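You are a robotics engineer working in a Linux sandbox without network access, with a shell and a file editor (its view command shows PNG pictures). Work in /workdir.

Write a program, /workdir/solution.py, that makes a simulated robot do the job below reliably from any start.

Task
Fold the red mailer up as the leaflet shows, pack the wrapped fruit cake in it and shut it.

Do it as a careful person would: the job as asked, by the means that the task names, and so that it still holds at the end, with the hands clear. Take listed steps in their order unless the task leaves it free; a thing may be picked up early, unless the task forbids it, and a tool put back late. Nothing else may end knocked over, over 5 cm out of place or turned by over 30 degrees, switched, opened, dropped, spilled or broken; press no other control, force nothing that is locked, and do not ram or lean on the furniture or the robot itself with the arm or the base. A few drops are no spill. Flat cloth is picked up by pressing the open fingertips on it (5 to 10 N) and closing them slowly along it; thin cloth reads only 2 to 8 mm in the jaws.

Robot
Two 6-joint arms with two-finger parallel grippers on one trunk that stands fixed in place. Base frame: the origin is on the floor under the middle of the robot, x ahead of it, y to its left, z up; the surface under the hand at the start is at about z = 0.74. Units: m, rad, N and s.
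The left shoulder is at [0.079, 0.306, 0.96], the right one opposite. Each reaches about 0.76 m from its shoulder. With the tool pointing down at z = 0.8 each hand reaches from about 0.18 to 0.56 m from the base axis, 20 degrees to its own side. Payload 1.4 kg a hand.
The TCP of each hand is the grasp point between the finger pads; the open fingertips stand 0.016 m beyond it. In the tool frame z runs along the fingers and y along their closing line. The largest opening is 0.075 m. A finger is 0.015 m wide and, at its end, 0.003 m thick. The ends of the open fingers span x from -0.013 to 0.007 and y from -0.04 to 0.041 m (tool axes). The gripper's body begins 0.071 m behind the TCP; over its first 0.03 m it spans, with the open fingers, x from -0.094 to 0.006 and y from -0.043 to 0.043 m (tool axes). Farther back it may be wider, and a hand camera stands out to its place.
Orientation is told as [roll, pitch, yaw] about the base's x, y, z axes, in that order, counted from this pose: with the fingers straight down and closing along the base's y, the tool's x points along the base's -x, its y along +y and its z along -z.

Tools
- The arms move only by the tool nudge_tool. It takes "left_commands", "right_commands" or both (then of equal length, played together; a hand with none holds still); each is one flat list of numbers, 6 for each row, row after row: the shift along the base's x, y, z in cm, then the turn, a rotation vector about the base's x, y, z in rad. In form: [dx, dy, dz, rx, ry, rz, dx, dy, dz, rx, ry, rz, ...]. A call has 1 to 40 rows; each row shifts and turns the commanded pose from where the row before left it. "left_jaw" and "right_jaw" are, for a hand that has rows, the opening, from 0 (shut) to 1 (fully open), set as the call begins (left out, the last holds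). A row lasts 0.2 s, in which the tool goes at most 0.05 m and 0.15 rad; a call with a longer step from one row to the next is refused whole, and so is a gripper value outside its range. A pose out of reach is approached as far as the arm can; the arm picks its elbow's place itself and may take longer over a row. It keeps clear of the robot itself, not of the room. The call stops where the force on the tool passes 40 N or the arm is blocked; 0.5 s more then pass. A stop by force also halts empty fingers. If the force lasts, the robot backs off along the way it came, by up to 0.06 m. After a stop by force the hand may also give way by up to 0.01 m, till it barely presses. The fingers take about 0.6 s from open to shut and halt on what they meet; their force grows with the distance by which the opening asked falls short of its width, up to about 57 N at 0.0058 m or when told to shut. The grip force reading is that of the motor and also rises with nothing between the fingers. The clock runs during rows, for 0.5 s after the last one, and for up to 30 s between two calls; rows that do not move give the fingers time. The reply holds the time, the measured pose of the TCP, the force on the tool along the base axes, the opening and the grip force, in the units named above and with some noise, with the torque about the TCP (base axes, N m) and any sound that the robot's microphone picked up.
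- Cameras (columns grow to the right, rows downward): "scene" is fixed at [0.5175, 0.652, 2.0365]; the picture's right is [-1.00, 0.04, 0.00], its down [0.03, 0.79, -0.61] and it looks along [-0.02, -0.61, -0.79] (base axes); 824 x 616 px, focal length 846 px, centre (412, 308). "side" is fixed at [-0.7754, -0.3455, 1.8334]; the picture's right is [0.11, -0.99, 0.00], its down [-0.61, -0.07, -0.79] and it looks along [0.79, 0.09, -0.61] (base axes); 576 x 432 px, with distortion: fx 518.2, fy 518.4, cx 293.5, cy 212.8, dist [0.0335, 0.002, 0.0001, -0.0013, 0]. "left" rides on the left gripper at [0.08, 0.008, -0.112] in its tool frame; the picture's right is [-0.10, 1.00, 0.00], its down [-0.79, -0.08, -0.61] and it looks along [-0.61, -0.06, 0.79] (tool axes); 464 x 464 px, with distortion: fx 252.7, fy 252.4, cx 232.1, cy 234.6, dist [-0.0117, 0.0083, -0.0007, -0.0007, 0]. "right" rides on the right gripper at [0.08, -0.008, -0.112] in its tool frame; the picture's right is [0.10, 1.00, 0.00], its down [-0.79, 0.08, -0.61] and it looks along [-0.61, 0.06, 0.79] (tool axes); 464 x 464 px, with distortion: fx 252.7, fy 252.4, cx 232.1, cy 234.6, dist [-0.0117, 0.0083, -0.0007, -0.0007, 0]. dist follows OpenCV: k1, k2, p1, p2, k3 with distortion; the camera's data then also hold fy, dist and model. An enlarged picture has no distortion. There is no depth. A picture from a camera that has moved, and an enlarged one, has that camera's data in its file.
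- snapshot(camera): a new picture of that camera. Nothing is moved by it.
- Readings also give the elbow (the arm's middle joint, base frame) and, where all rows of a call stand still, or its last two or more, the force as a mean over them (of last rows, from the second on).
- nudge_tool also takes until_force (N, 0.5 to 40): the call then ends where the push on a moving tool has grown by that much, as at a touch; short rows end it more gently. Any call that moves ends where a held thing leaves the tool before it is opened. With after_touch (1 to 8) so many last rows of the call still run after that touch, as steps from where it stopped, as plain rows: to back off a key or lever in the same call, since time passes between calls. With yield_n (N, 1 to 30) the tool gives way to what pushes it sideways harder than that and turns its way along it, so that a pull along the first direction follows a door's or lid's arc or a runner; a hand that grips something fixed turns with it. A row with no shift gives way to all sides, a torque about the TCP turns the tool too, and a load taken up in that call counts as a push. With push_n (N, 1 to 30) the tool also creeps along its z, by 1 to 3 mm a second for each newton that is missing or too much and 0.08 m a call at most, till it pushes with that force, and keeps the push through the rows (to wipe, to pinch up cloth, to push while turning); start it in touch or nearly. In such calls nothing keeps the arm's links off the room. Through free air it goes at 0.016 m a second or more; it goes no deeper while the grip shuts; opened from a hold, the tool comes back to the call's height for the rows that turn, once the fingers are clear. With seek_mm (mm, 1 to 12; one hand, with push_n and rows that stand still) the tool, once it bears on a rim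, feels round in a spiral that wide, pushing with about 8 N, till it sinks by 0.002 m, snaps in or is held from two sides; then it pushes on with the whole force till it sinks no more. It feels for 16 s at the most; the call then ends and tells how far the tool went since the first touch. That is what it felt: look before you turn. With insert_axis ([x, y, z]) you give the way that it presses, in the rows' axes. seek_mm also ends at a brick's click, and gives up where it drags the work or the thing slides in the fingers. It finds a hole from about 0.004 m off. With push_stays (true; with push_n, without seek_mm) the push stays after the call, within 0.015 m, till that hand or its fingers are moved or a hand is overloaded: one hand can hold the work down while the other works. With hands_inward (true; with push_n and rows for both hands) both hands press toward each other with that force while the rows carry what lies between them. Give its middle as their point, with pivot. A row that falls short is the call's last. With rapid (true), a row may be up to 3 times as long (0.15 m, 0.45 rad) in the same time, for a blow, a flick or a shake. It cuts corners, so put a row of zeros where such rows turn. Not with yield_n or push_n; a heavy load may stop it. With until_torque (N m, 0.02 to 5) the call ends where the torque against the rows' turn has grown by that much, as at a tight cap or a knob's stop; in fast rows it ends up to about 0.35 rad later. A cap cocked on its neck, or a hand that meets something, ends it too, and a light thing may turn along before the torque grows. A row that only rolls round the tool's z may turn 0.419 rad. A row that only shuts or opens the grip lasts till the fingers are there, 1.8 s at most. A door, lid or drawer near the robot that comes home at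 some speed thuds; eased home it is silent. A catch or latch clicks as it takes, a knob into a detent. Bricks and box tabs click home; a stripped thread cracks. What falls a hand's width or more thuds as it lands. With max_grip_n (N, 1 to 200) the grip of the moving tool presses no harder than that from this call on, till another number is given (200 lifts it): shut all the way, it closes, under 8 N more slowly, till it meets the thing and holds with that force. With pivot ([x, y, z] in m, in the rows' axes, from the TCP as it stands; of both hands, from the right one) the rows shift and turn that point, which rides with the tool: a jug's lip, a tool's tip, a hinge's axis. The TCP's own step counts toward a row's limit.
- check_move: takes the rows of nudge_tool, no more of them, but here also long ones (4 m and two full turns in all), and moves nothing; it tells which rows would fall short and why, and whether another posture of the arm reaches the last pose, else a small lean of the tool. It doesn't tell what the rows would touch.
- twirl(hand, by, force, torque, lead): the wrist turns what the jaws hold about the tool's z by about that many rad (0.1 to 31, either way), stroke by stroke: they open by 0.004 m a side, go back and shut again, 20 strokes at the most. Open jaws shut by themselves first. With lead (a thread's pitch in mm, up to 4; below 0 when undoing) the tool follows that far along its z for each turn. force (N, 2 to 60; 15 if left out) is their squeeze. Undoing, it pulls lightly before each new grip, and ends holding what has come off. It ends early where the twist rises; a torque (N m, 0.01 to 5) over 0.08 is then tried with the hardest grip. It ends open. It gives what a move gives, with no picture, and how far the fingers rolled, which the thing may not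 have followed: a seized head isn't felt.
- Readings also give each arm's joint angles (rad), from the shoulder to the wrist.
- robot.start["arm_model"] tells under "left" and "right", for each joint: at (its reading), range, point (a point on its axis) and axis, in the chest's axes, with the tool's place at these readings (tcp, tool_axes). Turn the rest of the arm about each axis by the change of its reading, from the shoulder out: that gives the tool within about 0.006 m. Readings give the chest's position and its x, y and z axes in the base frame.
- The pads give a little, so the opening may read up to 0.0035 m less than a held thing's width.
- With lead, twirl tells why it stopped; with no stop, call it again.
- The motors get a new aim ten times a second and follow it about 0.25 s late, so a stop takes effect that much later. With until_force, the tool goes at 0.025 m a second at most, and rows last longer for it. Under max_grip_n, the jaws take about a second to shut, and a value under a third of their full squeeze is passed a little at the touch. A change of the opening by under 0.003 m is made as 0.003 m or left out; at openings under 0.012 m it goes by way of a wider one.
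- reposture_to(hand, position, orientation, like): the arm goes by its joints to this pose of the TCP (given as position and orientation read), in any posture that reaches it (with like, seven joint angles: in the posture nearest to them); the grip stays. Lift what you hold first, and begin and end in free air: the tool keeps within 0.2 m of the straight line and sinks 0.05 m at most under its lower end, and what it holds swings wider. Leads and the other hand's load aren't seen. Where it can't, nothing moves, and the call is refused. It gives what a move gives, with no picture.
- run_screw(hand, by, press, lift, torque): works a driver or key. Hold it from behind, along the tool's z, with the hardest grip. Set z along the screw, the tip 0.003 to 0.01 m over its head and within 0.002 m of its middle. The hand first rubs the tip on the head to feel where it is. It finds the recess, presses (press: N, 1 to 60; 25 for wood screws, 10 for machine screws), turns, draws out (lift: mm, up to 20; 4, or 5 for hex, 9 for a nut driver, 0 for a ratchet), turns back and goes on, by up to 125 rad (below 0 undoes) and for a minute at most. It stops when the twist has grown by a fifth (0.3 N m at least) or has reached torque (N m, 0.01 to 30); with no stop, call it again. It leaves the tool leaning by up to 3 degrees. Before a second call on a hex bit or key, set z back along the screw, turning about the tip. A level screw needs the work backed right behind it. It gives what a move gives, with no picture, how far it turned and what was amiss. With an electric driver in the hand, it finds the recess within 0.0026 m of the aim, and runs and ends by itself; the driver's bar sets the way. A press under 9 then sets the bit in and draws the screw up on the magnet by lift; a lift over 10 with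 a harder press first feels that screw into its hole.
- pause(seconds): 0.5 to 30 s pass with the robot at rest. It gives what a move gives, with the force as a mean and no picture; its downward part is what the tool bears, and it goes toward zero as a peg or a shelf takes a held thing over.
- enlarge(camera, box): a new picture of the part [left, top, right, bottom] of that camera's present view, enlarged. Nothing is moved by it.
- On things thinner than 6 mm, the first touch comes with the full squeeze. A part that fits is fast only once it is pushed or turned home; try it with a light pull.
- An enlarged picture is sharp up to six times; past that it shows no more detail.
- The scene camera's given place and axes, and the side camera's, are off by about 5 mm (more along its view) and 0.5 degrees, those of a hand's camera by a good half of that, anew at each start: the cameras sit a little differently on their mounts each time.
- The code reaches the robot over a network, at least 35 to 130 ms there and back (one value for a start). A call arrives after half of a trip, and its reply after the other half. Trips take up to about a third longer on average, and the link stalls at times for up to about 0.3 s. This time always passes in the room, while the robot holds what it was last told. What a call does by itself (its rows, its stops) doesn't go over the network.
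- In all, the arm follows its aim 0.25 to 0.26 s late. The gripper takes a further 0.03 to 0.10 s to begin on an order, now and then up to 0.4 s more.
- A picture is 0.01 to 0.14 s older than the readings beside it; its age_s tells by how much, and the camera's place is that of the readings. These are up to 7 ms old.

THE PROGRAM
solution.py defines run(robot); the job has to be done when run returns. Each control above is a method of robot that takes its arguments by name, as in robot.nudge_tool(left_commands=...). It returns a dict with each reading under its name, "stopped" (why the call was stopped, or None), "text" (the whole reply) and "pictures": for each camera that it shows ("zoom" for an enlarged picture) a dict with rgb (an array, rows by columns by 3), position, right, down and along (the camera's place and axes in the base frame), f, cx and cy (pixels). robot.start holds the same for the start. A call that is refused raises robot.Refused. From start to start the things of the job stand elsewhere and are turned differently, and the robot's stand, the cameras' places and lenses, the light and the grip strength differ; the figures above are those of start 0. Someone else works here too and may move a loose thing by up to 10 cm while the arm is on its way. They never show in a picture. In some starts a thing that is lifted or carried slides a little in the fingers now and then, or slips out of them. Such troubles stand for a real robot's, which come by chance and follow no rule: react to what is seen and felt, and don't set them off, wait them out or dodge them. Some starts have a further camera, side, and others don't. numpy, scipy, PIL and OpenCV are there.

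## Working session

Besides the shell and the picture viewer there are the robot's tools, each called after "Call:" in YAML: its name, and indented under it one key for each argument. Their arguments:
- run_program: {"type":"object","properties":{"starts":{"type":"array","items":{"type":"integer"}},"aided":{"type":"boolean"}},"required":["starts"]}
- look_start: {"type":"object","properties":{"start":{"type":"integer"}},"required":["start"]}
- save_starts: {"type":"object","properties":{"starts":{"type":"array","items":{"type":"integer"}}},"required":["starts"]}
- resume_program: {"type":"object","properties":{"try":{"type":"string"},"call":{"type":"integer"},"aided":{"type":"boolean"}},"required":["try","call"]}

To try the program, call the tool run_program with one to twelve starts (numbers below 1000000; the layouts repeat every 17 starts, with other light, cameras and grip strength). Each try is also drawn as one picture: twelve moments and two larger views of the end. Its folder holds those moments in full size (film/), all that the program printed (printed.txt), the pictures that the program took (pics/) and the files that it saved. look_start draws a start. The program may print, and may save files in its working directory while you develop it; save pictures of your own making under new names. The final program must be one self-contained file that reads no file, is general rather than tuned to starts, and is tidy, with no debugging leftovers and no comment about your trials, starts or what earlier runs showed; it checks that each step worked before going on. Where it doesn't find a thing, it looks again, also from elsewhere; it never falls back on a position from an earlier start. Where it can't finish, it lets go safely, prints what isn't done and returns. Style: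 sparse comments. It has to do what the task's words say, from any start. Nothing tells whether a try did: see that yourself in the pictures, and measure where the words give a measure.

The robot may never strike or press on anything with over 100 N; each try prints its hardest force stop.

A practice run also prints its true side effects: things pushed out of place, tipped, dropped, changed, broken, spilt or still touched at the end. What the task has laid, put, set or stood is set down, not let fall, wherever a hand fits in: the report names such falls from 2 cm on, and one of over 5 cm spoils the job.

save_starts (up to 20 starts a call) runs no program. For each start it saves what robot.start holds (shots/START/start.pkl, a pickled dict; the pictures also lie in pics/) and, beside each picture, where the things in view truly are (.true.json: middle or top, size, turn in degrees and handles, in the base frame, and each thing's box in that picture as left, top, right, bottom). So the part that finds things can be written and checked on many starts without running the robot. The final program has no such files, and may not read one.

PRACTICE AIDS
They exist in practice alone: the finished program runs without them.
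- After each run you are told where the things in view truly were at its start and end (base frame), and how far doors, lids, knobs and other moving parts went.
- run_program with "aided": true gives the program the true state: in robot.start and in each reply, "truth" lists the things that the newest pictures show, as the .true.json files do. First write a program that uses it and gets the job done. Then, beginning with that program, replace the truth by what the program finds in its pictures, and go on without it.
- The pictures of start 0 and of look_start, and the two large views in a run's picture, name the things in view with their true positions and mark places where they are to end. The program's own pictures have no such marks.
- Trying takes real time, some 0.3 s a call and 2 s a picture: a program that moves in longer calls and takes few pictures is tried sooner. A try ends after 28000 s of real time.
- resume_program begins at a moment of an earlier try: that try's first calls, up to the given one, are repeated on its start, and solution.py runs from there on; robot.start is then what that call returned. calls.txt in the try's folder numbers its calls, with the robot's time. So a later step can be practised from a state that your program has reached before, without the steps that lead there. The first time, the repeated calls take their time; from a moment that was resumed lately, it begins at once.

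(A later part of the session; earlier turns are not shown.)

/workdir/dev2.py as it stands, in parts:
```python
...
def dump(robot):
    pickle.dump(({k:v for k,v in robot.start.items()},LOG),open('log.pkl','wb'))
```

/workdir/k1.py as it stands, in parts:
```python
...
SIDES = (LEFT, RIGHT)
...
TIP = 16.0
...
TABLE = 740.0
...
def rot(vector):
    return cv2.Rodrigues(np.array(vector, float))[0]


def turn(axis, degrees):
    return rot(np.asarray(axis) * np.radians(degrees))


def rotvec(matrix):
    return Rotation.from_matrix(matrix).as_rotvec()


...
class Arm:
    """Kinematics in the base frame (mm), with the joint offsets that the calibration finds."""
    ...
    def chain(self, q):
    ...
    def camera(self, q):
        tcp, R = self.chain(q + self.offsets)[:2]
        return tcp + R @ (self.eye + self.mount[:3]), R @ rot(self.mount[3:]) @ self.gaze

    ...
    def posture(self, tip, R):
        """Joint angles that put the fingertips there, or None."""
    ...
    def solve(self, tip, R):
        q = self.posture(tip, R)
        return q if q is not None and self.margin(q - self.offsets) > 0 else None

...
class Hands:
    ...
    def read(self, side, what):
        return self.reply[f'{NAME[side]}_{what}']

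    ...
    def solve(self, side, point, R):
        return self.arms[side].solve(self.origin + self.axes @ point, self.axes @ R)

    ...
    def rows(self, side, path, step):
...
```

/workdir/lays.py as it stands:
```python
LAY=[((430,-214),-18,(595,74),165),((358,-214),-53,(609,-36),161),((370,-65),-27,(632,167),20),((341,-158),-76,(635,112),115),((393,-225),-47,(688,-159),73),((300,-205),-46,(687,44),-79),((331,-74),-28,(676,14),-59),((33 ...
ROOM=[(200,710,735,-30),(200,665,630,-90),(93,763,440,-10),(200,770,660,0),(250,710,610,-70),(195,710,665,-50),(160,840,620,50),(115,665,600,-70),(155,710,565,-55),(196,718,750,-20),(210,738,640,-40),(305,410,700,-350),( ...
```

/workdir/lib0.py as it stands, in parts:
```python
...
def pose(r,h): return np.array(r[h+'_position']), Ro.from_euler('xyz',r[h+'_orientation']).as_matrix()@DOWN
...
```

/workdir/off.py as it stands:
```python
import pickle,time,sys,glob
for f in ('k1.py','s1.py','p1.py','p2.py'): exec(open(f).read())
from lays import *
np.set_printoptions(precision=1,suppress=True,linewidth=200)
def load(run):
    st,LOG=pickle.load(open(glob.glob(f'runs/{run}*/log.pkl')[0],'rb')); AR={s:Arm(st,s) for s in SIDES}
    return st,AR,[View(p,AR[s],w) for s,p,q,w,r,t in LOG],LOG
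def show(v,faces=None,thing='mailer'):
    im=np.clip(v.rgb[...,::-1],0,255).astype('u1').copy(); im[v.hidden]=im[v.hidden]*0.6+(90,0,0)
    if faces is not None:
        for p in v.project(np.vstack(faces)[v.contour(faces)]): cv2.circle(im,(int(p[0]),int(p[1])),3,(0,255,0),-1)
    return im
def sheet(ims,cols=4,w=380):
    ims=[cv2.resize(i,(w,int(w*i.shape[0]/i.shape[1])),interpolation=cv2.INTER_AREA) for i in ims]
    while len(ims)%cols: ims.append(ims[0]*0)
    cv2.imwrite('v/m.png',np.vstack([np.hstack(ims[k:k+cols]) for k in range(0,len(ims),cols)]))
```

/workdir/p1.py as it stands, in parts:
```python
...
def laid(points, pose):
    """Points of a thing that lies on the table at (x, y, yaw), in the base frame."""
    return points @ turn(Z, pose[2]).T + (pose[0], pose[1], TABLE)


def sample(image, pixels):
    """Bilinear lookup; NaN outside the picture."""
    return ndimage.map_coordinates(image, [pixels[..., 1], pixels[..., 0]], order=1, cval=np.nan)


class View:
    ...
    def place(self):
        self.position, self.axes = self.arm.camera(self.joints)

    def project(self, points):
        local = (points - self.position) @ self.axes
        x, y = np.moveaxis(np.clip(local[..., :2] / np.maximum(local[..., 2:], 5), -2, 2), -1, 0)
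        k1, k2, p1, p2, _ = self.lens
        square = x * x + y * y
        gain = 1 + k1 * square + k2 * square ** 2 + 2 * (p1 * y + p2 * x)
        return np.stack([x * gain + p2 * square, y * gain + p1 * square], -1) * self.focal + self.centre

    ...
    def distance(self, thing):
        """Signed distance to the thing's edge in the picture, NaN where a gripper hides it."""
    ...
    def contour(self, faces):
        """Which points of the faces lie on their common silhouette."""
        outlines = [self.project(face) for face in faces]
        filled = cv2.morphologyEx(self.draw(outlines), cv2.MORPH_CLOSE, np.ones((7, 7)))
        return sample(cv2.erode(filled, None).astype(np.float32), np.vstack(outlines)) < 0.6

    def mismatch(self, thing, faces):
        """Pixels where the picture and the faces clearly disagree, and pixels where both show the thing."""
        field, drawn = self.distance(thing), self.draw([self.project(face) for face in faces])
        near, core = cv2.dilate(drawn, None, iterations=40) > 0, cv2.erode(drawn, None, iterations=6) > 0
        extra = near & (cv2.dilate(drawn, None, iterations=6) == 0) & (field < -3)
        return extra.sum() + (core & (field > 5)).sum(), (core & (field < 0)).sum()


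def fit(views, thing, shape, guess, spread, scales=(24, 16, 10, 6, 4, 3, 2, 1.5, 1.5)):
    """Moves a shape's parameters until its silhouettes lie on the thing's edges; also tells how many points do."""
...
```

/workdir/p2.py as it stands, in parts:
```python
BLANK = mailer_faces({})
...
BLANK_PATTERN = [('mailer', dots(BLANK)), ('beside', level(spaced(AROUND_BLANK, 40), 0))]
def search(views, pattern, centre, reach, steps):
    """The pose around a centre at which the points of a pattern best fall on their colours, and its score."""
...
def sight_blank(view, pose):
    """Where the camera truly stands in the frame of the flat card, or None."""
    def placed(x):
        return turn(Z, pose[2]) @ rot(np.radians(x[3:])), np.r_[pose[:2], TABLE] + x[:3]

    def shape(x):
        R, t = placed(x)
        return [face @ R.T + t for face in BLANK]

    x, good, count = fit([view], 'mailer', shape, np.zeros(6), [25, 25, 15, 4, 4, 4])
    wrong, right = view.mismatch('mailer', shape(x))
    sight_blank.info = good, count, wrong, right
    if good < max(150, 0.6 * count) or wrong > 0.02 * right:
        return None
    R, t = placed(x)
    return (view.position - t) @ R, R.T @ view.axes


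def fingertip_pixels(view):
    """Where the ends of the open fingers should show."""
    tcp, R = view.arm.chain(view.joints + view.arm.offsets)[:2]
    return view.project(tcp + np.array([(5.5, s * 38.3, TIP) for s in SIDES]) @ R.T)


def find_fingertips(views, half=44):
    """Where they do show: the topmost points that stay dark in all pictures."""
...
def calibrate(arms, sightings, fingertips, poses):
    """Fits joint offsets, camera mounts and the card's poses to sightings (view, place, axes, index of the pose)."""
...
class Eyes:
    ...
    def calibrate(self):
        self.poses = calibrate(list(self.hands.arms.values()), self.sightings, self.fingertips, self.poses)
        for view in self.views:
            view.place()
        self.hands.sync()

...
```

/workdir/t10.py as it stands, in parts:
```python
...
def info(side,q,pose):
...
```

Call:
run_program:
  starts: [10,14]
  aided: true

```text
start 10: the program crashed; ended at 108 s after 75 calls; force stops 0; side effects: cake box is still touched; picture: runs/066_start10/film.png
truly, at the start (base frame, m): red mailer middle [0.37, -0.122, 0.741], turned -106.0 degrees; wrapped fruit cake middle [0.666, 0.137, 0.759], turned 6.0 degrees; red mailer inside top [0.374, -0.123, 0.743], turned -106.0 degrees; red mailer front wall middle [0.281, -0.097, 0.741], turned to 0.0 degrees (shut 90.0, open 0.0); red mailer right front ear middle [0.246, -0.225, 0.741], turned to -0.0 degrees (shut 90.0, open 0.0); red mailer right outer wall middle [0.332, -0.257, 0.741], turned to 0.0 degrees (shut 90.0, open 0.0); red mailer right wall top middle [0.323, -0.291, 0.741], turned to 0.0 degrees (shut 90.0, open 0.0); red mailer back wall middle [0.46, -0.148, 0.741], turned to -0.0 degrees (shut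 90.0, open 0.0); red mailer right inner wall middle [0.313, -0.324, 0.741], turned to 0.0 degrees (shut 90.0, open 0.0); red mailer right back ear middle [0.423, -0.275, 0.741], turned to 0.0 degrees (shut 90.0, open 0.0); red mailer left front ear middle [0.318, 0.03, 0.741], turned to -0.0 degrees (shut 90.0, open 0.0); red mailer left outer wall middle [0.408, 0.012, 0.741], turned to 0.0 degrees (shut 90.0, open 0.0); red mailer left wall top middle [0.418, 0.046, 0.741], turned to 0.0 degrees (shut 90.0, open 0.0); red mailer left back ear middle [0.494, -0.02, 0.741], turned to 0.0 degrees (shut 90.0, open 0.0); red mailer lid middle [0.548, -0.172, 0.741], turned to -0.0 degrees (shut 90.0, open 0.0); red mailer right lid wing middle [0.516, -0.289, 0.741], turned to 0.0 degrees (shut 90.0, open 0.0)
truly, at the end (base frame, m): red mailer middle [0.37, -0.122, 0.741], turned -106.0 degrees; wrapped fruit cake middle [0.666, 0.137, 0.759], turned 6.0 degrees; red mailer inside top [0.374, -0.123, 0.743], turned -106.0 degrees; red mailer left outer wall middle [0.408, 0.012, 0.741], turned to 0.0 degrees (shut 90.0, open 0.0); red mailer left wall top middle [0.418, 0.046, 0.742], turned to -0.0 degrees (shut 90.0, open 0.0); red mailer front wall middle [0.281, -0.097, 0.741], turned to 0.0 degrees (shut 90.0, open 0.0); red mailer left front ear middle [0.318, 0.03, 0.741], turned to 0.0 degrees (shut 90.0, open 0.0); red mailer back wall middle [0.46, -0.148, 0.741], turned to 0.0 degrees (shut 90.0, open 0.0); red mailer left back ear middle [0.494, -0.02, 0.741], turned to 0.0 degrees (shut 90.0, open 0.0); red mailer left inner wall middle [0.427, 0.079, 0.742], turned to -0.0 degrees (shut 90.0, open 0.0); red mailer left lid wing middle [0.581, -0.057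, 0.742], turned to 0.0 degrees (shut 90.0, open 0.0); red mailer lid middle [0.548, -0.172, 0.742], turned to -0.0 degrees (shut 90.0, open 0.0); red mailer right outer wall middle [0.332, -0.257, 0.741], turned to 0.0 degrees (shut 90.0, open 0.0); red mailer right front ear middle [0.246, -0.225, 0.742], turned to 0.0 degrees (shut 90.0, open 0.0); red mailer right back ear middle [0.423, -0.275, 0.742], turned to -0.0 degrees (shut 90.0, open 0.0); red mailer right wall top middle [0.323, -0.291, 0.741], turned to -0.0 degrees (shut 90.0, open 0.0)
truly, parts that move: red mailer front wall turns from 90 (shut) to 0 (open) degrees: 0 at the start, 0 to 0 on the way, 0 at the end; red mailer right front ear turns from 90 (shut) to 0 (open) degrees: -0 at the start, -0 to -0 on the way, 0 at the end; red mailer right outer wall turns from 90 (shut) to 0 (open) degrees: 0 at the start, 0 to 0 on the way, 0 at the end; red mailer right wall top turns from 90 (shut) to 0 (open) degrees: 0 at the start, 0 to 0 on the way, -0 at the end; red mailer back wall turns from 90 (shut) to 0 (open) degrees: -0 at the start, -0 to -0 on the way, 0 at the end; red mailer right inner wall turns from 90 (shut) to 0 (open) degrees: 0 at the start, 0 to 0 on the way, 0 at the end; red mailer right back ear turns from 90 (shut) to 0 (open) degrees: 0 at the start, 0 to 0 on the way, -0 at the end; red mailer left front ear turns from 90 (shut) to 0 (open) degrees: -0 at the start, -0 to -0 on the way, 0 at the end
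sight - 117 sight + 339 sight - 11 sight + 352 sight + 238 sight + 205 cal [[366.5, -121.1, -16.9]] rms 0.94 [0.6 -1.1 -0.0 0.1 -0.2 -1.8][0.1 0.3 0.0] [-0.2 1.0 0.1 1.4 0.9 -1.3][2.5 -0.1 -1.6]
sight + 365 sight + 322 sight + 312 sight + 419 sight + 401 sight + 414 sight + 368 sight + 419 cal [[368.3, -132.2, -17.5]] rms 1.07 [1.2 0.7 -1.3 -0.7 -0.4 -1.9][1.4 3.4 1.5] [-1.5 -0.2 0.1 2.5 0.5 -2.0][-0.7 -1.6 4.7]
truth (array([ 370., -122.,  741.]), -16.0, 0)
press l[386 -74 3] e[0 1 -1] F[-1 2 13] w0.0/40 box[370 -122 1] -16/0
ZERR left -2.0 (lag -0.5)
TROUBLE None the left hand cannot reach [386. -75. 200.] l[386 -74 3] e[0 1 -1] F[-1 2 13] w0.0/40
Traceback (most recent call last):
  File "solution.py", line 720, in run
    M.go(s, (p + 12 * Z, R), (np.r_[p[:2], 200], R))
    ~~~~^^^^^^^^^^^^^^^^^^^^^^^^^^^^^^^^^^^^^^^^^^^^
  File "solution.py", line 266, in go
    self.move({side: path}, **options)
    ~~~~~~~~~^^^^^^^^^^^^^^^^^^^^^^^^^
  File "solution.py", line 307, in move
    try: Hands.move(s,paths,**k)
         ~~~~~~~~~~^^^^^^^^^^^^^
  File "solution.py", line 248, in move
    plans = {s: self.rows(s, path, step) for s, path in paths.items()}
                ~~~~~~~~~^^^^^^^^^^^^^^^
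  File "solution.py", line 236, in rows
    for f, q in self.postures(side, (p0, R0), (p, R), count):
                ~~~~~~~~~~~~~^^^^^^^^^^^^^^^^^^^^^^^^^^^^^^^
  File "solution.py", line 223, in postures
    raise Trouble(f'the {NAME[side]} hand cannot reach {np.round(p)}')
<run_path>.Trouble: the left hand cannot reach [386. -75. 200.]

start 14: the program ran to its end; ended at 190 s after 127 calls; force stops 0; side effects: none; picture: runs/066_start14/film.png
truly, at the start (base frame, m): red mailer middle [0.388, -0.013, 0.741], turned -112.0 degrees; wrapped fruit cake middle [0.745, 0.204, 0.759], turned -23.0 degrees; red mailer inside top [0.391, -0.015, 0.743], turned -112.0 degrees; leaflet middle [0.33, -0.499, 0.873], turned -137.0 degrees; red mailer right inner wall middle [0.308, -0.207, 0.741], turned to 0.0 degrees (shut 90.0, open 0.0); red mailer right wall top middle [0.321, -0.175, 0.741], turned to 0.0 degrees (shut 90.0, open 0.0); red mailer right outer wall middle [0.334, -0.143, 0.741], turned to 0.0 degrees (shut 90.0, open 0.0); red mailer right back ear middle [0.422, -0.17, 0.741], turned to 0.0 degrees (shut 90.0, open 0.0); red mailer right front ear middle [0.253, -0.101, 0.741], turned to -0.0 degrees (shut 90.0, open 0.0); red mailer right lid wing middle [0.513, -0.195, 0.741], turned to 0.0 degrees (shut 90.0, open 0.0); red mailer left inner wall middle [0.467, 0.18, 0.741], turned to 0.0 degrees (shut 90.0, open 0.0); red mailer left front ear middle [0.353, 0.144, 0.741], turned to -0.0 degrees (shut 90.0, open 0.0)
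truly, at the end (base frame, m): red mailer middle [0.388, -0.013, 0.741], turned -112.0 degrees; wrapped fruit cake middle [0.745, 0.204, 0.759], turned -23.0 degrees; red mailer inside top [0.391, -0.015, 0.743], turned -112.0 degrees; red mailer right outer wall middle [0.334, -0.143, 0.742], turned to 0.0 degrees (shut 90.0, open 0.0); red mailer front wall middle [0.302, 0.022, 0.742], turned to 0.0 degrees (shut 90.0, open 0.0); red mailer back wall middle [0.474, -0.048, 0.742], turned to 0.0 degrees (shut 90.0, open 0.0); red mailer right wall top middle [0.321, -0.175, 0.742], turned to -0.0 degrees (shut 90.0, open 0.0); red mailer right front ear middle [0.253, -0.101, 0.742], turned to 0.0 degrees (shut 90.0, open 0.0); red mailer right back ear middle [0.422, -0.17, 0.742], turned to 0.0 degrees (shut 90.0, open 0.0); red mailer right inner wall middle [0.308, -0.207, 0.742], turned to -0.0 degrees (shut 90.0, open 0.0); red mailer lid middle [0.558, -0.083, 0.742], turned to -0.0 degrees (shut 90.0, open 0.0); red mailer right lid wing middle [0.513, -0.195, 0.742], turned to 0.0 degrees (shut 90.0, open 0.0); red mailer left outer wall middle [0.441, 0.116, 0.742], turned to 0.0 degrees (shut 90.0, open 0.0); red mailer left front ear middle [0.353, 0.144, 0.742], turned to 0.0 degrees (shut 90.0, open 0.0); red mailer left back ear middle [0.523, 0.075, 0.742], turned to 0.0 degrees (shut 90.0, open 0.0); red mailer left wall top middle [0.454, 0.149, 0.742], turned to -0.0 degrees (shut 90.0, open 0.0)
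truly, parts that move: red mailer right inner wall turns from 90 (shut) to 0 (open) degrees: 0 at the start, 0 to 0 on the way, -0 at the end; red mailer right wall top turns from 90 (shut) to 0 (open) degrees: 0 at the start, 0 to 0 on the way, -0 at the end; red mailer right outer wall turns from 90 (shut) to 0 (open) degrees: 0 at the start, 0 to 0 on the way, 0 at the end; red mailer right back ear turns from 90 (shut) to 0 (open) degrees: 0 at the start, 0 to 0 on the way, 0 at the end; red mailer right front ear turns from 90 (shut) to 0 (open) degrees: -0 at the start, -0 to -0 on the way, 0 at the end; red mailer right lid wing turns from 90 (shut) to 0 (open) degrees: 0 at the start, 0 to 0 on the way, 0 at the end; red mailer left inner wall turns from 90 (shut) to 0 (open) degrees: 0 at the start, 0 to 0 on the way, -0 at the end; red mailer left front ear turns from 90 (shut) to 0 (open) degrees: -0 at the start, -0 to -0 on the way, 0 at the end
sight - 76 sight + 172 sight + 162 sight + 334 sight + 309 sight + 228 cal [[377.9, -10.6, -22.9]] rms 1.09 [0.2 -0.1 -0.4 4.4 -0.5 1.5][0.4 0.3 0.8] [-1.1 0.6 0.9 2.5 -2.1 -1.2][3.4 -0.2 -2.6]
sight + 382 sight + 325 sight + 331 sight + 409 sight + 397 sight + 414 sight + 376 sight + 410 cal [[378.1, -12.7, -22.4]] rms 1.42 [-1.1 0.2 0.4 3.9 -1.2 0.9][0.6 -0.6 -1.3] [-0.9 0.6 -0.1 3.5 -1.7 -1.5][0.9 -2.8 2.2]
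truth (array([388., -13., 741.]), -22.0, 0)
press l[399 43 3] e[-2 0 0] F[-1 1 14] w0.0/44 box[388 -13 1] -22/0
ZERR left -1.3 (lag 1.7)
press r[353 -68 4] e[-2 0 1] F[1 0 14] w0.0/43
ZERR right -0.7 (lag 1.3)
```

```bash
cd /workdir && cat > t13.py <<'EOF'
exec(open('off.py').read())
D={}
for run,i in (('066_start14',14),('066_start10',10),('065_start2',2),('065_start5',5)):
    st,AR,V,LOG=load(run); pose=np.array((*LAY[i][0],LAY[i][1]),float); S=[]
    for v in V[:12]:
        f=sight_blank(v,pose) or sight_blank(v,search([v],BLANK_PATTERN,pose,(90,90,8),(15,15,4))[0])
        if f: S.append((v,*f,0))
    FT=[([v for v in V[:12] if v.arm is a][0],find_fingertips([v for v in V[:12] if v.arm is a])) for a in AR.values()]
    p=calibrate(list(AR.values()),S,FT,pose[None]); rows=[]
    for n,(v,l) in enumerate(zip(V,LOG)):
        v.place(); f=sight_blank(v,p[0])
        if f: rows.append((l[0],n,v.joints,f[0],f[1],sight_blank.info[0],l[5]))
    D[run]=(st,pose,rows,[(v.joints,t) for v,t in FT]); print(run,len(rows),len(V),p,calibrate.left[-8:])
    del V
pickle.dump(D,open('cal3.pkl','wb'))
st,AR,V,LOG=load('065_start13'); v=V[2]; sheet([show(v),np.dstack([v.masks['mailer']*255]*3).astype('u1')],2,500)
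EOF
python3 t13.py
```

```text
066_start14 45 60 [[379.  -13.2 -22.1]] [-2.2  0.2  2.9  0.3 -1.4 -0.   0.9  0.4]
066_start10 30 36 [[ 369.  -132.4  -17.4]] [-1.4  0.   2.1  0.2 -1.2 -0.1  1.2  0.6]
065_start2 11 12 [[372.2 -74.6 -29.1]] [-1.7  0.1  2.   0.1 -1.2  0.4  1.5  0.1]
065_start5 10 12 [[ 315.2 -192.5  -44. ]] [-2.1  0.7  2.6 -0.6 -0.6 -0.1  1.   0.2]
```

View /workdir/v/m.png

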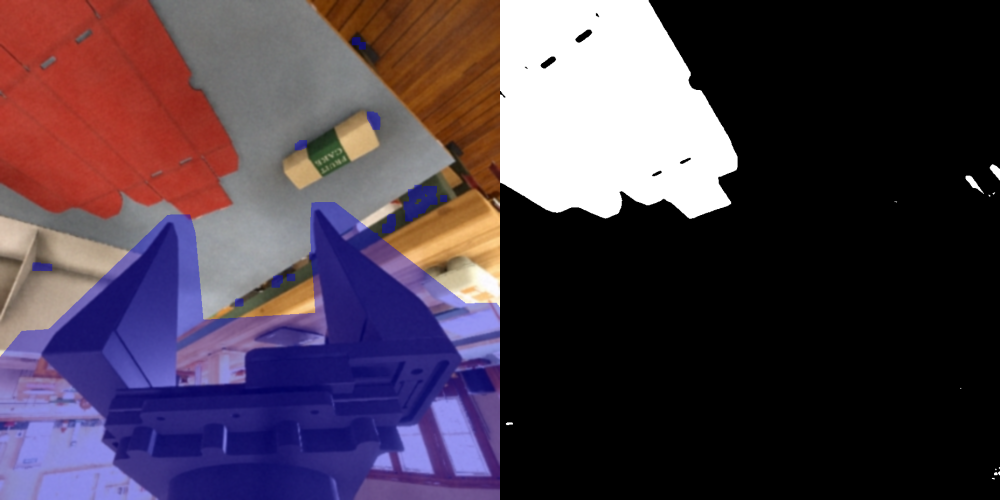

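```bash
cd /workdir && cat > t14.py <<'EOF'
exec(open('off.py').read())
import matplotlib; matplotlib.use('Agg')
EOF
python3 -c "import matplotlib" 2>&1; cat > t14.py <<'EOF'
exec(open('off.py').read())
np.set_printoptions(precision=2)
D=pickle.load(open('cal3.pkl','rb'))
def grav(a,q):
    tcp,R,P,A=a.chain(q); ms=[((P[1]+P[2])/2,1.0,2),((P[2]+P[3])/2,1.0,3),(P[4],.4,4),(P[5],.4,5),(tcp+R@(-30,0,-80),.7,6)]
    return np.array([sum(m*9.8*np.cross((c-P[j])/1000,-Z)@A[j] for c,m,k in ms if k>j) for j in range(6)])
for run,side in (('066_start14',1),('066_start14',-1),('066_start10',1)):
    st,pose,rows,FT=D[run]; a=Arm(st,side); allq=[l[2] for l in pickle.load(open(f'runs/{run}/log.pkl','rb'))[1]]
    rows=[r for r in rows if r[0]==side and r[5]>200]; T=turn(Z,pose[2])
    def dq(m):
        a.mount=m; o=[]
        for r in rows:
            R=T@r[4]@a.gaze.T@rot(m[3:]).T; o.append(np.degrees(a.posture(laid(r[3],pose)+R@(TIP*Z-a.eye-m[:3]),R)-r[2]))
        return np.array(o)
    m=least_squares(lambda m:np.r_[(dq(m)-dq(m).mean(0)).ravel()/.25,m/[3,3,3,.005,.005,.005]],np.zeros(6),x_scale=[1,1,1,.002,.002,.002]).x
    E=dq(m); G=np.array([grav(a,r[2]) for r in rows]); S=np.array([np.sign(allq[r[1]]-allq[r[1]-1]) for r in rows])
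    print(run,side,len(rows),m[:3],np.degrees(m[3:]),'mean',E.mean(0),'sd',E.std(0))
    for j in range(6):
        A=np.c_[np.ones(len(E)),G[:,j],np.sign(G[:,j])-np.sign(G[:,j]).mean(),S[:,j]]; c=np.linalg.solve(A.T@A+1e-3*np.eye(4),A.T@E[:,j]); print('  j',j,'tau %.2f..%.2f'%(G[:,j].min(),G[:,j].max()),c,'left %.2f'%(E[:,j]-A@c).std())
EOF
python3 t14.py
```

```text
Traceback (most recent call last):
  File "<string>", line 1, in <module>
    import matplotlib
ModuleNotFoundError: No module named 'matplotlib'
066_start14 1 18 [ 0.03  4.28 -5.23] [-0.05 -0.36 -0.08] mean [-1.52  2.49 -1.45  3.75 -1.37  0.61] sd [0.66 0.68 1.48 1.05 0.5  0.64]
  j 0 tau 0.00..0.00 [-1.54  0.    0.   -0.05] left 0.65
  j 1 tau 2.34..10.48 [1.93 0.1  0.   0.32] left 0.54
  j 2 tau 5.17..6.08 [-15.82   2.51   0.     0.25] left 1.23
  j 3 tau 0.30..1.37 [ 5.62 -2.17  0.   -0.08] left 0.85
  j 4 tau -0.26..0.36 [-1.42  1.71 -0.23  0.06] left 0.48
  j 5 tau -0.04..0.06 [  0.66 -10.09  -0.15  -0.12] left 0.54
066_start14 -1 15 [-1.   -3.41  4.3 ] [-0.01 -0.23  0.07] mean [-1.48  1.87 -1.43  3.48 -1.57 -2.71] sd [0.47 0.96 1.71 1.03 0.43 0.42]
  j 0 tau 0.00..0.00 [-1.48  0.    0.    0.07] left 0.46
  j 1 tau 3.03..10.60 [ 2.12 -0.03  0.    0.22] left 0.94
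  j 2 tau 5.30..6.12 [-17.06   2.76   0.    -0.35] left 1.55
  j 3 tau 0.40..1.28 [ 6.81 -3.81  0.   -0.56] left 0.82
  j 4 tau -0.23..0.27 [-1.55  0.33  0.06  0.09] left 0.42
  j 5 tau -0.06..0.06 [-2.77 -7.27  0.17  0.17] left 0.34
066_start10 1 20 [ 6.34  2.74 -6.53] [-0.03 -0.21 -0.05] mean [ 0.5   0.19  0.66 -2.    0.02 -1.22] sd [0.33 0.3  0.62 0.57 0.22 0.28]
  j 0 tau 0.00..0.00 [ 0.51  0.    0.   -0.04] left 0.33
  j 1 tau 4.56..11.92 [ 0.21 -0.    0.   -0.03] left 0.29
  j 2 tau 4.78..5.99 [ 2.42 -0.33  0.   -0.16] left 0.58
  j 3 tau 0.08..1.18 [-2.64  0.88  0.    0.14] left 0.51
  j 4 tau -0.31..0.52 [ 0.05 -0.51  0.04 -0.02] left 0.20
  j 5 tau -0.07..0.05 [-1.19  4.04 -0.03 -0.08] left 0.23
```

```bash
cd /workdir && cat > t15.py <<'EOF'
exec(open('off.py').read())
run,i='066_start14',14
st,AR,V,LOG=load(run); pose=np.array((*LAY[i][0],LAY[i][1]),float); S=[]
for v in V[:12]:
    f=sight_blank(v,pose) or sight_blank(v,search([v],BLANK_PATTERN,pose,(90,90,8),(15,15,4))[0])
    if f: S.append((v,*f,0))
p=calibrate(list(AR.values()),S,[],pose[None])[0]; ims=[]
def shape(x):
    R=turn(Z,p[2])@rot(np.radians(x[3:])); return [f@R.T+np.r_[p[:2],TABLE]+x[:3] for f in BLANK]
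for n,(v,l) in enumerate(zip(V[:36],LOG)):
    v.place(); x,g,c=fit([v],'mailer',shape,np.zeros(6),[25,25,15,4,4,4]); F=shape(x); e=sample(v.distance('mailer'),v.project(np.vstack(F)[v.contour(F)])); e=e[np.abs(e)<3]
    print(n,l[0],'h%d'%(v.position[2]-740),x,g,c,'%.2f %.2f'%(e.mean(),e.std()),'%d/%d'%v.mismatch('mailer',F))
    if n in (13,14,15,16,17,18): ims.append(show(v,F))
sheet(ims,3,500)
EOF
python3 t15.py
```

```text
0 1 h392 [-2.8  1.4 -5.4 -0.7  0.5 -0.1] 165 166 0.08 1.20 0/54723
1 -1 h408 [-0.5 -0.8  0.3 -0.3  0.2 -0. ] 322 322 0.13 0.62 0/161693
2 1 h412 [ 0.5  0.9 -1.3 -0.3  0.  -0.2] 312 312 0.22 0.90 0/160895
3 -1 h368 [-0.7 -1.  -0.4 -0.5 -0.   0. ] 218 218 0.08 0.62 0/104948
4 -1 h382 [-0.2  3.2  2.3 -0.1  0.3 -0.1] 388 392 0.18 0.82 0/166129
5 -1 h378 [ 0.4  0.9 -0.7  0.   0.  -0.1] 324 329 0.10 1.01 0/158560
6 -1 h378 [ 0.3 -0.9 -0.   0.3  0.  -0.2] 327 328 0.07 0.75 0/178238
7 -1 h391 [0.6 0.3 0.5 0.3 0.3 0. ] 409 421 0.11 0.82 0/167688
8 1 h383 [ 1.4 -0.5  3.  -0.2 -0.1  0. ] 399 399 0.21 0.90 0/164100
9 1 h347 [-0.6 -1.1 -2.  -0.1 -0.2  0.2] 411 415 0.16 0.78 0/112055
10 1 h382 [ 0.  -1.4  1.5 -0.1 -0.1  0.1] 375 376 0.17 0.74 0/141016
11 1 h381 [ 0.2  0.2 -0.5 -0.1 -0.1  0.1] 404 406 0.22 0.83 0/124528
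12 1 h175 [-0.6 -1.7  1.9 -0.2 -0.6  0.6] 141 141 0.19 0.74 0/296382
13 1 h297 [-0.9 -3.3  2.2 -0.1 -0.4  0.2] 260 263 0.06 0.83 0/245177
14 1 h260 [-2.2 -1.9  3.6 -0.5 -0.1 -0. ] 190 190 0.06 0.69 179/344027
15 1 h186 [-2.6  0.1 -1.  -0.1 -0.4  0.4] 243 247 0.13 0.84 0/209984
16 1 h319 [-0.9 -2.8  3.6 -0.2 -0.1  0.2] 313 321 0.22 1.08 0/221085
17 1 h177 [-4.  -1.3  0.8  0.3  0.1  0.4] 129 129 0.10 0.75 126/315225
18 1 h193 [-3.8 -0.  -1.   0.  -0.2  0.1] 273 284 0.20 0.86 0/126920
19 1 h195 [-4.7 -3.3  1.6  0.3  0.1  0.3] 176 179 0.13 0.68 0/280658
20 1 h230 [-1.8  1.1 -1.7  0.1 -0.5  0.1] 201 201 0.14 0.73 0/182930
21 1 h165 [-3.7 -0.5  0.8  0.1 -0.5  0.8] 189 190 0.12 0.68 0/295044
22 1 h194 [-4.1  0.4  3.  -0.1 -0.  -0. ] 100 103 0.03 0.69 14/307607
23 1 h290 [-1.8 -1.4  2.9 -0.6 -0.2 -0.1] 218 240 0.22 0.95 0/234014
24 1 h263 [-3.5 -1.9  1.9 -0.4 -0.3 -0.4] 197 197 0.21 0.92 0/323980
25 1 h328 [-1.3 -0.8  0.2 -0.  -0.2  0.1] 331 334 0.20 0.91 0/201616
26 1 h291 [-0.6  1.2 -1.4  0.1 -0.4  0.2] 341 342 0.09 0.75 0/179529
27 1 h207 [-5.6 -0.  -0.6  0.6  0.   0.3] 162 165 0.09 0.91 15/256020
28 1 h225 [-1.1  0.7  0.6  0.1 -0.3  0.4] 211 214 0.17 0.86 0/200845
29 1 h290 [-0.9  0.6  1.5 -0.1 -0.2  0. ] 194 194 0.17 0.74 0/231810
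30 1 h252 [-1.7 -3.6  4.  -0.1  0.   0.1] 210 213 0.07 0.86 6/309104
31 1 h296 [-2.3 -0.2  0.4 -0.1 -0.2 -0.1] 251 256 0.11 0.85 0/246661
32 1 h329 [ 0.3  0.7 -0.1 -0.1 -0.4  0.1] 352 355 0.09 0.73 0/188128
33 1 h219 [-3.  -1.2  0.8  0.2 -0.4  0.3] 208 209 0.11 0.71 5/225824
34 1 h172 [-4.6 -0.2  0.5 -0.4 -0.8 -0.2] 119 120 0.25 0.96 159/413275
35 1 h111 [-6.1  1.2 -1.5 -0.2 -0.5 -0.3] 45 46 0.17 0.87 26/473494
```

```bash
cd /workdir && sed -i 's/good < max(150, 0.6 \* count)/good < max(100, 0.7 * count)/; s/(5.5, s \* 38.3, TIP)/(5.5, s * 39, TIP)/' p2.py && python3 t13.py && cat > t14.py <<'EOF'
exec(open('off.py').read())
np.set_printoptions(precision=2)
D=pickle.load(open('cal3.pkl','rb'))
def grav(a,q):
    tcp,R,P,A=a.chain(q); ms=[((P[1]+P[2])/2,1.0,2),((P[2]+P[3])/2,1.0,3),(P[4],.4,4),(P[5],.4,5),(tcp+R@(-30,0,-80),.7,6)]
    return np.array([sum(m*9.8*np.cross((c-P[j])/1000,-Z)@A[j] for c,m,k in ms if k>j) for j in range(6)])
SP=np.r_[np.radians([3]*6),3,3,3,np.radians([.3]*3)]
for run in ('066_start14','066_start10'):
    st,pose,rows,FT=D[run]; AR={s:Arm(st,s) for s in SIDES}; allq=[l[2] for l in pickle.load(open(f'runs/{run}/log.pkl','rb'))[1]]
    G=[grav(AR[r[0]],r[2]) for r in rows]; S=[np.sign(allq[r[1]]-allq[r[1]-1]) for r in rows]
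    for use in ((0,0,0,0),(1,0,0,0),(0,1,0,0),(0,0,1,0),(0,0,0,1),(1,1,1,1)):
        def err(x):
            o=[]; p=pose+x[24:27]; ex=x[27:51].reshape(4,6)*np.array(use)[:,None]
            for r,g,s in zip(rows,G,S):
                a=AR[r[0]]; v=x[:24].reshape(2,12)[int(r[0]<0)]*SP
                a.offsets,a.mount=v[:6]+np.radians(ex[0]*g*[1,.1,.1,1,1,1]+ex[1]*np.tanh(g/.03)*.3+ex[2]*s*.3)+ex[3]*.02*(r[2]-[0,.3,1.5,1,1.5,0]),v[6:]; c,R=a.camera(r[2]); R=R@r[4].T
                piv=r[3]+r[4]@(0,-.39,.92)*-r[3][2]/(r[4]@(0,-.39,.92))[2]
                o.append(np.r_[(c+R@(piv-r[3])-laid(piv,p))/1.2,np.degrees(rotvec(R@turn(Z,-p[2])))/.25])
            return np.r_[np.ravel(o),x[:24],x[27:]]
        r=least_squares(err,np.zeros(51)); E=r.fun[:6*len(rows)].reshape(-1,6)*[1.2,1.2,1.2,.25,.25,.25]
        print(run,use,'sd',E.std(0),'pose',r.x[24:27],'\n      ',*[r.x[27:].reshape(4,6)[k] for k in range(4) if use[k]])
        if not any(use): print((r.x[:24].reshape(2,12)*SP*np.r_[[57.3]*6,1,1,1,[57.3]*3]))
EOF
python3 t14.py
```

```text
066_start14 57 60 [[377.9 -13.4 -22.2]] [-1.4  0.   2.   0.3 -0.9 -0.   0.3  0.2]
066_start10 34 36 [[ 367.7 -132.7  -17.5]] [-0.7 -0.1  1.4  0.1 -0.7 -0.1  0.7  0.4]
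065_start2 11 12 [[370.9 -74.6 -29.1]] [-1.  -0.   1.3  0.1 -0.7  0.4  1.   0. ]
065_start5 10 12 [[ 314.  -192.9  -44.1]] [-1.6  0.6  1.9 -0.7 -0.1 -0.1  0.5  0. ]
066_start14 (0, 0, 0, 0) sd [1.64 1.65 2.05 0.34 0.27 0.25] pose [-12.16   1.13  -0.04] 
      
[[-1.11  0.93  0.13  3.87 -1.13  1.05  3.08 -0.09 -4.7   0.07 -0.59 -0.  ]
 [-0.65  1.01 -0.41  3.57 -1.25 -1.81  3.01 -1.28  1.62  0.06 -0.25  0.01]]
066_start14 (1, 0, 0, 0) sd [1.52 1.36 1.97 0.32 0.28 0.24] pose [-14.36   0.78  -0.07] 
       [-0.    0.74  1.7   0.13  0.58  0.51]
066_start14 (0, 1, 0, 0) sd [1.52 1.61 2.1  0.34 0.27 0.24] pose [-12.39   1.03  -0.04] 
       [ 0.    0.06 -0.01  0.25  0.28  0.19]
066_start14 (0, 0, 1, 0) sd [1.68 1.55 1.99 0.33 0.26 0.24] pose [-11.91   1.19  -0.07] 
       [-0.2   0.24  0.22  0.03 -0.31 -0.13]
066_start14 (0, 0, 0, 1) sd [1.72 1.27 2.04 0.31 0.29 0.24] pose [-13.82   1.05  -0.04] 
       [-0.13  0.28  0.04  0.09 -0.32 -0.04]
066_start14 (1, 1, 1, 1) sd [1.41 1.35 1.92 0.31 0.28 0.23] pose [-14.44   0.69  -0.09] 
       [ 0.    1.23  1.45  0.2  -0.33 -0.1 ] [ 0.   -0.04 -0.02  0.24  0.53  0.16] [-0.16  0.08  0.21 -0.04 -0.22 -0.08] [ 0.08 -0.13  0.14  0.26  0.01  0.  ]
066_start10 (0, 0, 0, 0) sd [1.   0.96 1.11 0.16 0.19 0.17] pose [-4.66 -9.32 -1.31] 
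      
[[ 1.26  0.65 -0.43 -1.31 -0.4  -1.69  3.36  1.6  -2.7  -0.18 -0.18 -0.01]
 [-1.37  0.01  0.45  2.21  0.41 -2.1   1.89 -1.95  1.53 -0.02 -0.24  0.02]]
066_start10 (1, 0, 0, 0) sd [1.   0.95 1.03 0.16 0.18 0.17] pose [-4.91 -8.99 -1.29] 
       [-0.    0.26  0.41  0.1  -0.03 -0.08]
066_start10 (0, 1, 0, 0) sd [1.   0.96 1.12 0.16 0.19 0.17] pose [-4.76 -9.36 -1.31] 
       [ 0.    0.02  0.    0.04  0.04 -0.01]
066_start10 (0, 0, 1, 0) sd [0.96 0.93 1.1  0.16 0.19 0.17] pose [-4.61 -9.34 -1.31] 
       [-0.07 -0.05 -0.02 -0.06 -0.13 -0.03]
066_start10 (0, 0, 0, 1) sd [1.02 0.93 1.05 0.16 0.19 0.17] pose [-4.86 -9.1  -1.3 ] 
       [ 0.02  0.12  0.04 -0.01  0.05  0.01]
066_start10 (1, 1, 1, 1) sd [0.88 0.87 0.98 0.17 0.18 0.16] pose [-5.33 -8.98 -1.27] 
       [-0.    0.73  0.26  0.25  0.31  0.08] [ 0.   -0.02  0.    0.01  0.37 -0.14] [ 0.02 -0.14 -0.05 -0.03 -0.1  -0.07] [-0.   -0.07  0.15  0.25  0.47  0.01]
```

```bash
cd /workdir && cat > t14.py <<'EOF'
exec(open('off.py').read())
np.set_printoptions(precision=2)
D=pickle.load(open('cal3.pkl','rb'))
SP=np.r_[np.radians([3]*6),3,3,3,np.radians([.3]*3)]
def chain(a,q,ex):
    R,t=np.eye(3),np.zeros(3)
    for k,(point,axis,angle) in enumerate(zip(a.points,a.axes,q-a.zero)):
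        pert=rot(np.radians(ex[k,3:]*.3)); t=t+R@(point-pert@point+ex[k,:3]*2); R=R@pert
        point,axis=R@point+t,R@axis; step=rot(axis*angle); R,t=step@R,step@(t-point)+point
    return R@a.tcp+t,R@a.tool
M0=np.zeros((6,6))
def mk(rows,cols): m=M0.copy(); m[np.ix_(rows,cols)]=1; return m
for run in ('066_start14','066_start10'):
    st,pose,rows,FT=D[run]; AR={s:Arm(st,s) for s in SIDES}
    print(run,[ (np.round(a.points[1:]-a.points[:-1],1).tolist()) for a in AR.values()][0])
    for name,use,dep in (('none',M0,0),('depth',M0,1),('base t',mk([0],[0,1,2]),0),('base r',mk([0],[3,4,5]),0),('links t',mk(range(1,6),[0,1,2]),0),('links r',mk(range(1,6),[3,4,5]),0),('all',M0+1,1)):
        idx=np.nonzero(use.ravel())[0]; n=len(idx)
        def err(x):
            o=[]; p=pose+x[24:27]; ex=np.zeros((2,36)); ex[:,idx]=x[29:].reshape(2,n); ex=ex.reshape(2,6,6)
            for r in rows:
                k=int(r[0]<0); a=AR[r[0]]; v=x[:24].reshape(2,12)[k]*SP
                tcp,R=chain(a,r[2]+v[:6],ex[k]); c,R=tcp+R@(a.eye+v[6:9]),R@rot(v[9:])@a.gaze@r[4].T
                piv=r[3]+r[4]@(0,-.39,.92)*-r[3][2]/(r[4]@(0,-.39,.92))[2]
                o.append(np.r_[(c+R@(piv-r[3])*(1+dep*.01*x[27+k])-laid(piv,p))/1.2,np.degrees(rotvec(R@turn(Z,-p[2])))/.25])
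            return np.r_[np.ravel(o),x[:24],x[27:]]
        r=least_squares(err,np.zeros(29+2*n),max_nfev=6); E=r.fun[:6*len(rows)].reshape(-1,6)*[1.2,1.2,1.2,.25,.25,.25]
        print(' ',name,'cost %.0f'%(2*r.cost),'sd',E.std(0),'pose',r.x[24:27],r.x[27:29]*dep,r.x[29:] if n==3 else '', r.x[6:9]*3,r.x[18:21]*3)
EOF
python3 t14.py
```

```text
066_start14 [[20.0, -0.1, 40.9], [-0.0, 0.1, 264.1], [244.9, -0.1, 60.0], [74.0, 0.0, 39.5], [35.3, 0.0, -39.5]]
  none cost 649 sd [1.64 1.65 2.05 0.34 0.27 0.25] pose [-12.16   1.13  -0.04] [0. 0.]  [ 3.08 -0.09 -4.7 ] [ 3.01 -1.28  1.62]
  depth cost 609 sd [1.46 1.68 1.97 0.34 0.26 0.24] pose [-13.59   1.55   0.01] [-1.36 -0.73]  [ 1.66 -0.28 -0.55] [ 2.46 -1.03  3.45]
  base t cost 581 sd [1.19 1.62 2.05 0.33 0.25 0.24] pose [-13.32   0.55  -0.1 ] [ 0. -0.] [ 0.01  1.63 -0.38 -0.01 -1.63 -2.3 ] [ 2.52 -0.74 -4.17] [ 2.43 -0.6  -0.27]
  base r cost 436 sd [1.39 1.22 1.25 0.31 0.27 0.24] pose [-13.     0.69  -0.07] [ 0. -0.] [ 2.74 -1.2   0.04 -1.39 -2.52 -0.02] [ 3.42  1.34 -4.09] [ 2.64 -2.34  1.52]
  links t cost 518 sd [1.34 1.18 1.93 0.32 0.25 0.24] pose [-17.72  -0.98  -0.27] [ 0. -0.]  [ 2.07 -0.05 -4.09] [ 1.11 -1.22 -3.81]
  links r cost 535 sd [1.26 1.41 2.09 0.29 0.25 0.21] pose [-12.52   1.05  -0.18] [0. 0.]  [ 3.   -0.19 -4.8 ] [ 2.44 -1.38  1.13]
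  all cost 249 sd [0.65 0.8  1.05 0.22 0.21 0.19] pose [-17.27  -0.13  -0.27] [-1.14 -0.84]  [ 1.29  0.25 -0.64] [ 0.5  -1.34 -0.7 ]
066_start10 [[20.0, -0.0, 40.9], [-0.0, -0.0, 264.0], [245.0, 0.0, 60.0], [74.0, 0.0, 39.5], [35.3, -0.0, -39.5]]
  none cost 132 sd [1.   0.96 1.11 0.16 0.19 0.17] pose [-4.66 -9.32 -1.31] [0. 0.]  [ 3.36  1.6  -2.7 ] [ 1.89 -1.95  1.53]
  depth cost 125 sd [0.88 0.93 1.09 0.16 0.19 0.17] pose [-4.68 -8.35 -1.22] [-0.64  0.14]  [ 2.77  1.59 -0.86] [ 2.02 -1.82  1.21]
  base t cost 131 sd [1.02 0.94 1.09 0.16 0.19 0.17] pose [-4.61 -9.77 -1.31] [-0.  0.] [-0.06 -0.3   0.35  0.06  0.3  -0.05] [ 3.41  1.64 -2.52] [ 1.89 -2.27  1.26]
  base r cost 112 sd [0.99 0.88 0.85 0.16 0.18 0.15] pose [-4.65 -9.61 -1.19] [-0.  0.] [ 0.67 -1.36 -0.04  0.44 -0.63 -0.04] [ 3.19  2.36 -2.71] [ 1.69 -2.03  1.09]
  links t cost 121 sd [0.98 0.88 0.97 0.16 0.19 0.17] pose [-5.76 -9.39 -1.33] [-0.  0.]  [ 3.25  2.14 -1.79] [ 1.69 -2.24  0.5 ]
  links r cost 127 sd [0.97 0.9  1.13 0.16 0.19 0.15] pose [-4.94 -9.68 -1.32] [-0. -0.]  [ 3.4   1.6  -2.44] [ 1.86 -2.02  1.15]
  all cost 96 sd [0.84 0.72 0.77 0.15 0.18 0.14] pose [-5.98 -8.58 -1.23] [-0.69 -0.15]  [ 2.56  2.34 -0.55] [ 1.41 -1.99  0.43]
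```

```bash
cd /workdir && cat > t14.py <<'EOF'
exec(open('off.py').read())
np.set_printoptions(precision=2)
D=pickle.load(open('cal3.pkl','rb'))
SP=np.r_[np.radians([3]*6),3,3,3,np.radians([.3]*3)]
def chain(a,q,ex):
    R,t=np.eye(3),np.zeros(3)
    for k,(point,axis,angle) in enumerate(zip(a.points,a.axes,q-a.zero)):
        pert=rot(np.radians(ex[k,3:]*.4)); t=t+R@(point-pert@point+ex[k,:3]*2); R=R@pert
        point,axis=R@point+t,R@axis; step=rot(axis*angle); R,t=step@R,step@(t-point)+point
    return R@a.tcp+t,R@a.tool
def mk(rows,cols): m=np.zeros((6,6)); m[np.ix_(rows,cols)]=1; return m.ravel()
for run in ('066_start14','066_start10'):
    st,pose,rows,FT=D[run]; AR={s:Arm(st,s) for s in SIDES}
    def err(x):
        o=[]; p=pose+x[24:27]; ex=x[29:].reshape(2,6,6)
        for r in rows:
            k=int(r[0]<0); a=AR[r[0]]; v=x[:24].reshape(2,12)[k]*SP
            tcp,R=chain(a,r[2]+v[:6],ex[k]); c,R=tcp+R@(a.eye+v[6:9]),R@rot(v[9:])@a.gaze@r[4].T
            piv=r[3]+r[4]@(0,-.39,.92)*-r[3][2]/(r[4]@(0,-.39,.92))[2]
            o.append(np.r_[(c+R@(piv-r[3])*(1+.007*x[27+k])-laid(piv,p))/1.2,np.degrees(rotvec(R@turn(Z,-p[2])))/.25])
        return np.array(o)
    x=np.zeros(101); x[:27]=least_squares(lambda y:np.r_[err(np.r_[y,x[27:]]).ravel(),y[:24]],x[:27],max_nfev=5).x
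    E=err(x); J=np.stack([(err(x+1e-3*d)-E)/1e-3 for d in np.eye(101)],-1); E=E-J@x
    low=np.array([r[3][2]<270 for r in rows]); rs=np.random.RandomState(0)
    for name,use in (('plain',np.r_[0,0,np.zeros(72)]),('base+depth',np.r_[1,1,np.tile(mk([0],range(6)),2)]),('all',np.ones(74))):
        m=np.r_[np.ones(27),use]>0; P=np.diag(np.r_[np.ones(24),0,0,0,np.ones(74)][m]); line=''
        for k in (0,4,8,14):
            o=[]
            for t in range(30):
                tr=np.array([r[1]<12 for r in rows])
                for s in SIDES:
                    c=[n for n,r in enumerate(rows) if r[0]==s and r[1]>=12]
                    if c: tr[rs.choice(c,k,replace=False)]=True
                A=J[tr][:,:,m].reshape(-1,m.sum()); y=np.linalg.solve(A.T@A+P,-A.T@E[tr].ravel()); o+=list((E+J[:,:,m]@y)[low&~tr,:3]*1.2)
            line+=' k%d %s'%(k,np.sqrt(np.mean(np.square(o),0)))
        print(run,name,line)
EOF
python3 t14.py
```

```text
066_start14 plain  k0 [3.97 1.49 3.07] k4 [2.8  1.82 1.82] k8 [2.24 1.74 1.69] k14 [1.89 1.7  1.57]
066_start14 base+depth  k0 [3.2  0.97 1.16] k4 [1.57 1.12 1.12] k8 [1.09 1.02 1.01] k14 [0.93 0.96 1.05]
066_start14 all  k0 [3.34 1.19 1.02] k4 [1.33 1.19 1.27] k8 [0.96 1.13 1.21] k14 [0.92 0.95 1.15]
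066_start10 plain  k0 [1.64 1.91 1.38] k4 [1.37 1.57 1.11] k8 [1.19 1.44 1.13] k14 [1.05 1.25 1.01]
066_start10 base+depth  k0 [1.25 1.4  1.35] k4 [1.19 1.16 1.06] k8 [1.02 0.98 0.99] k14 [1.  0.9 0.9]
066_start10 all  k0 [1.44 1.28 1.97] k4 [1.33 1.21 1.17] k8 [1.14 1.07 1.1 ] k14 [1.13 1.   1.09]
```

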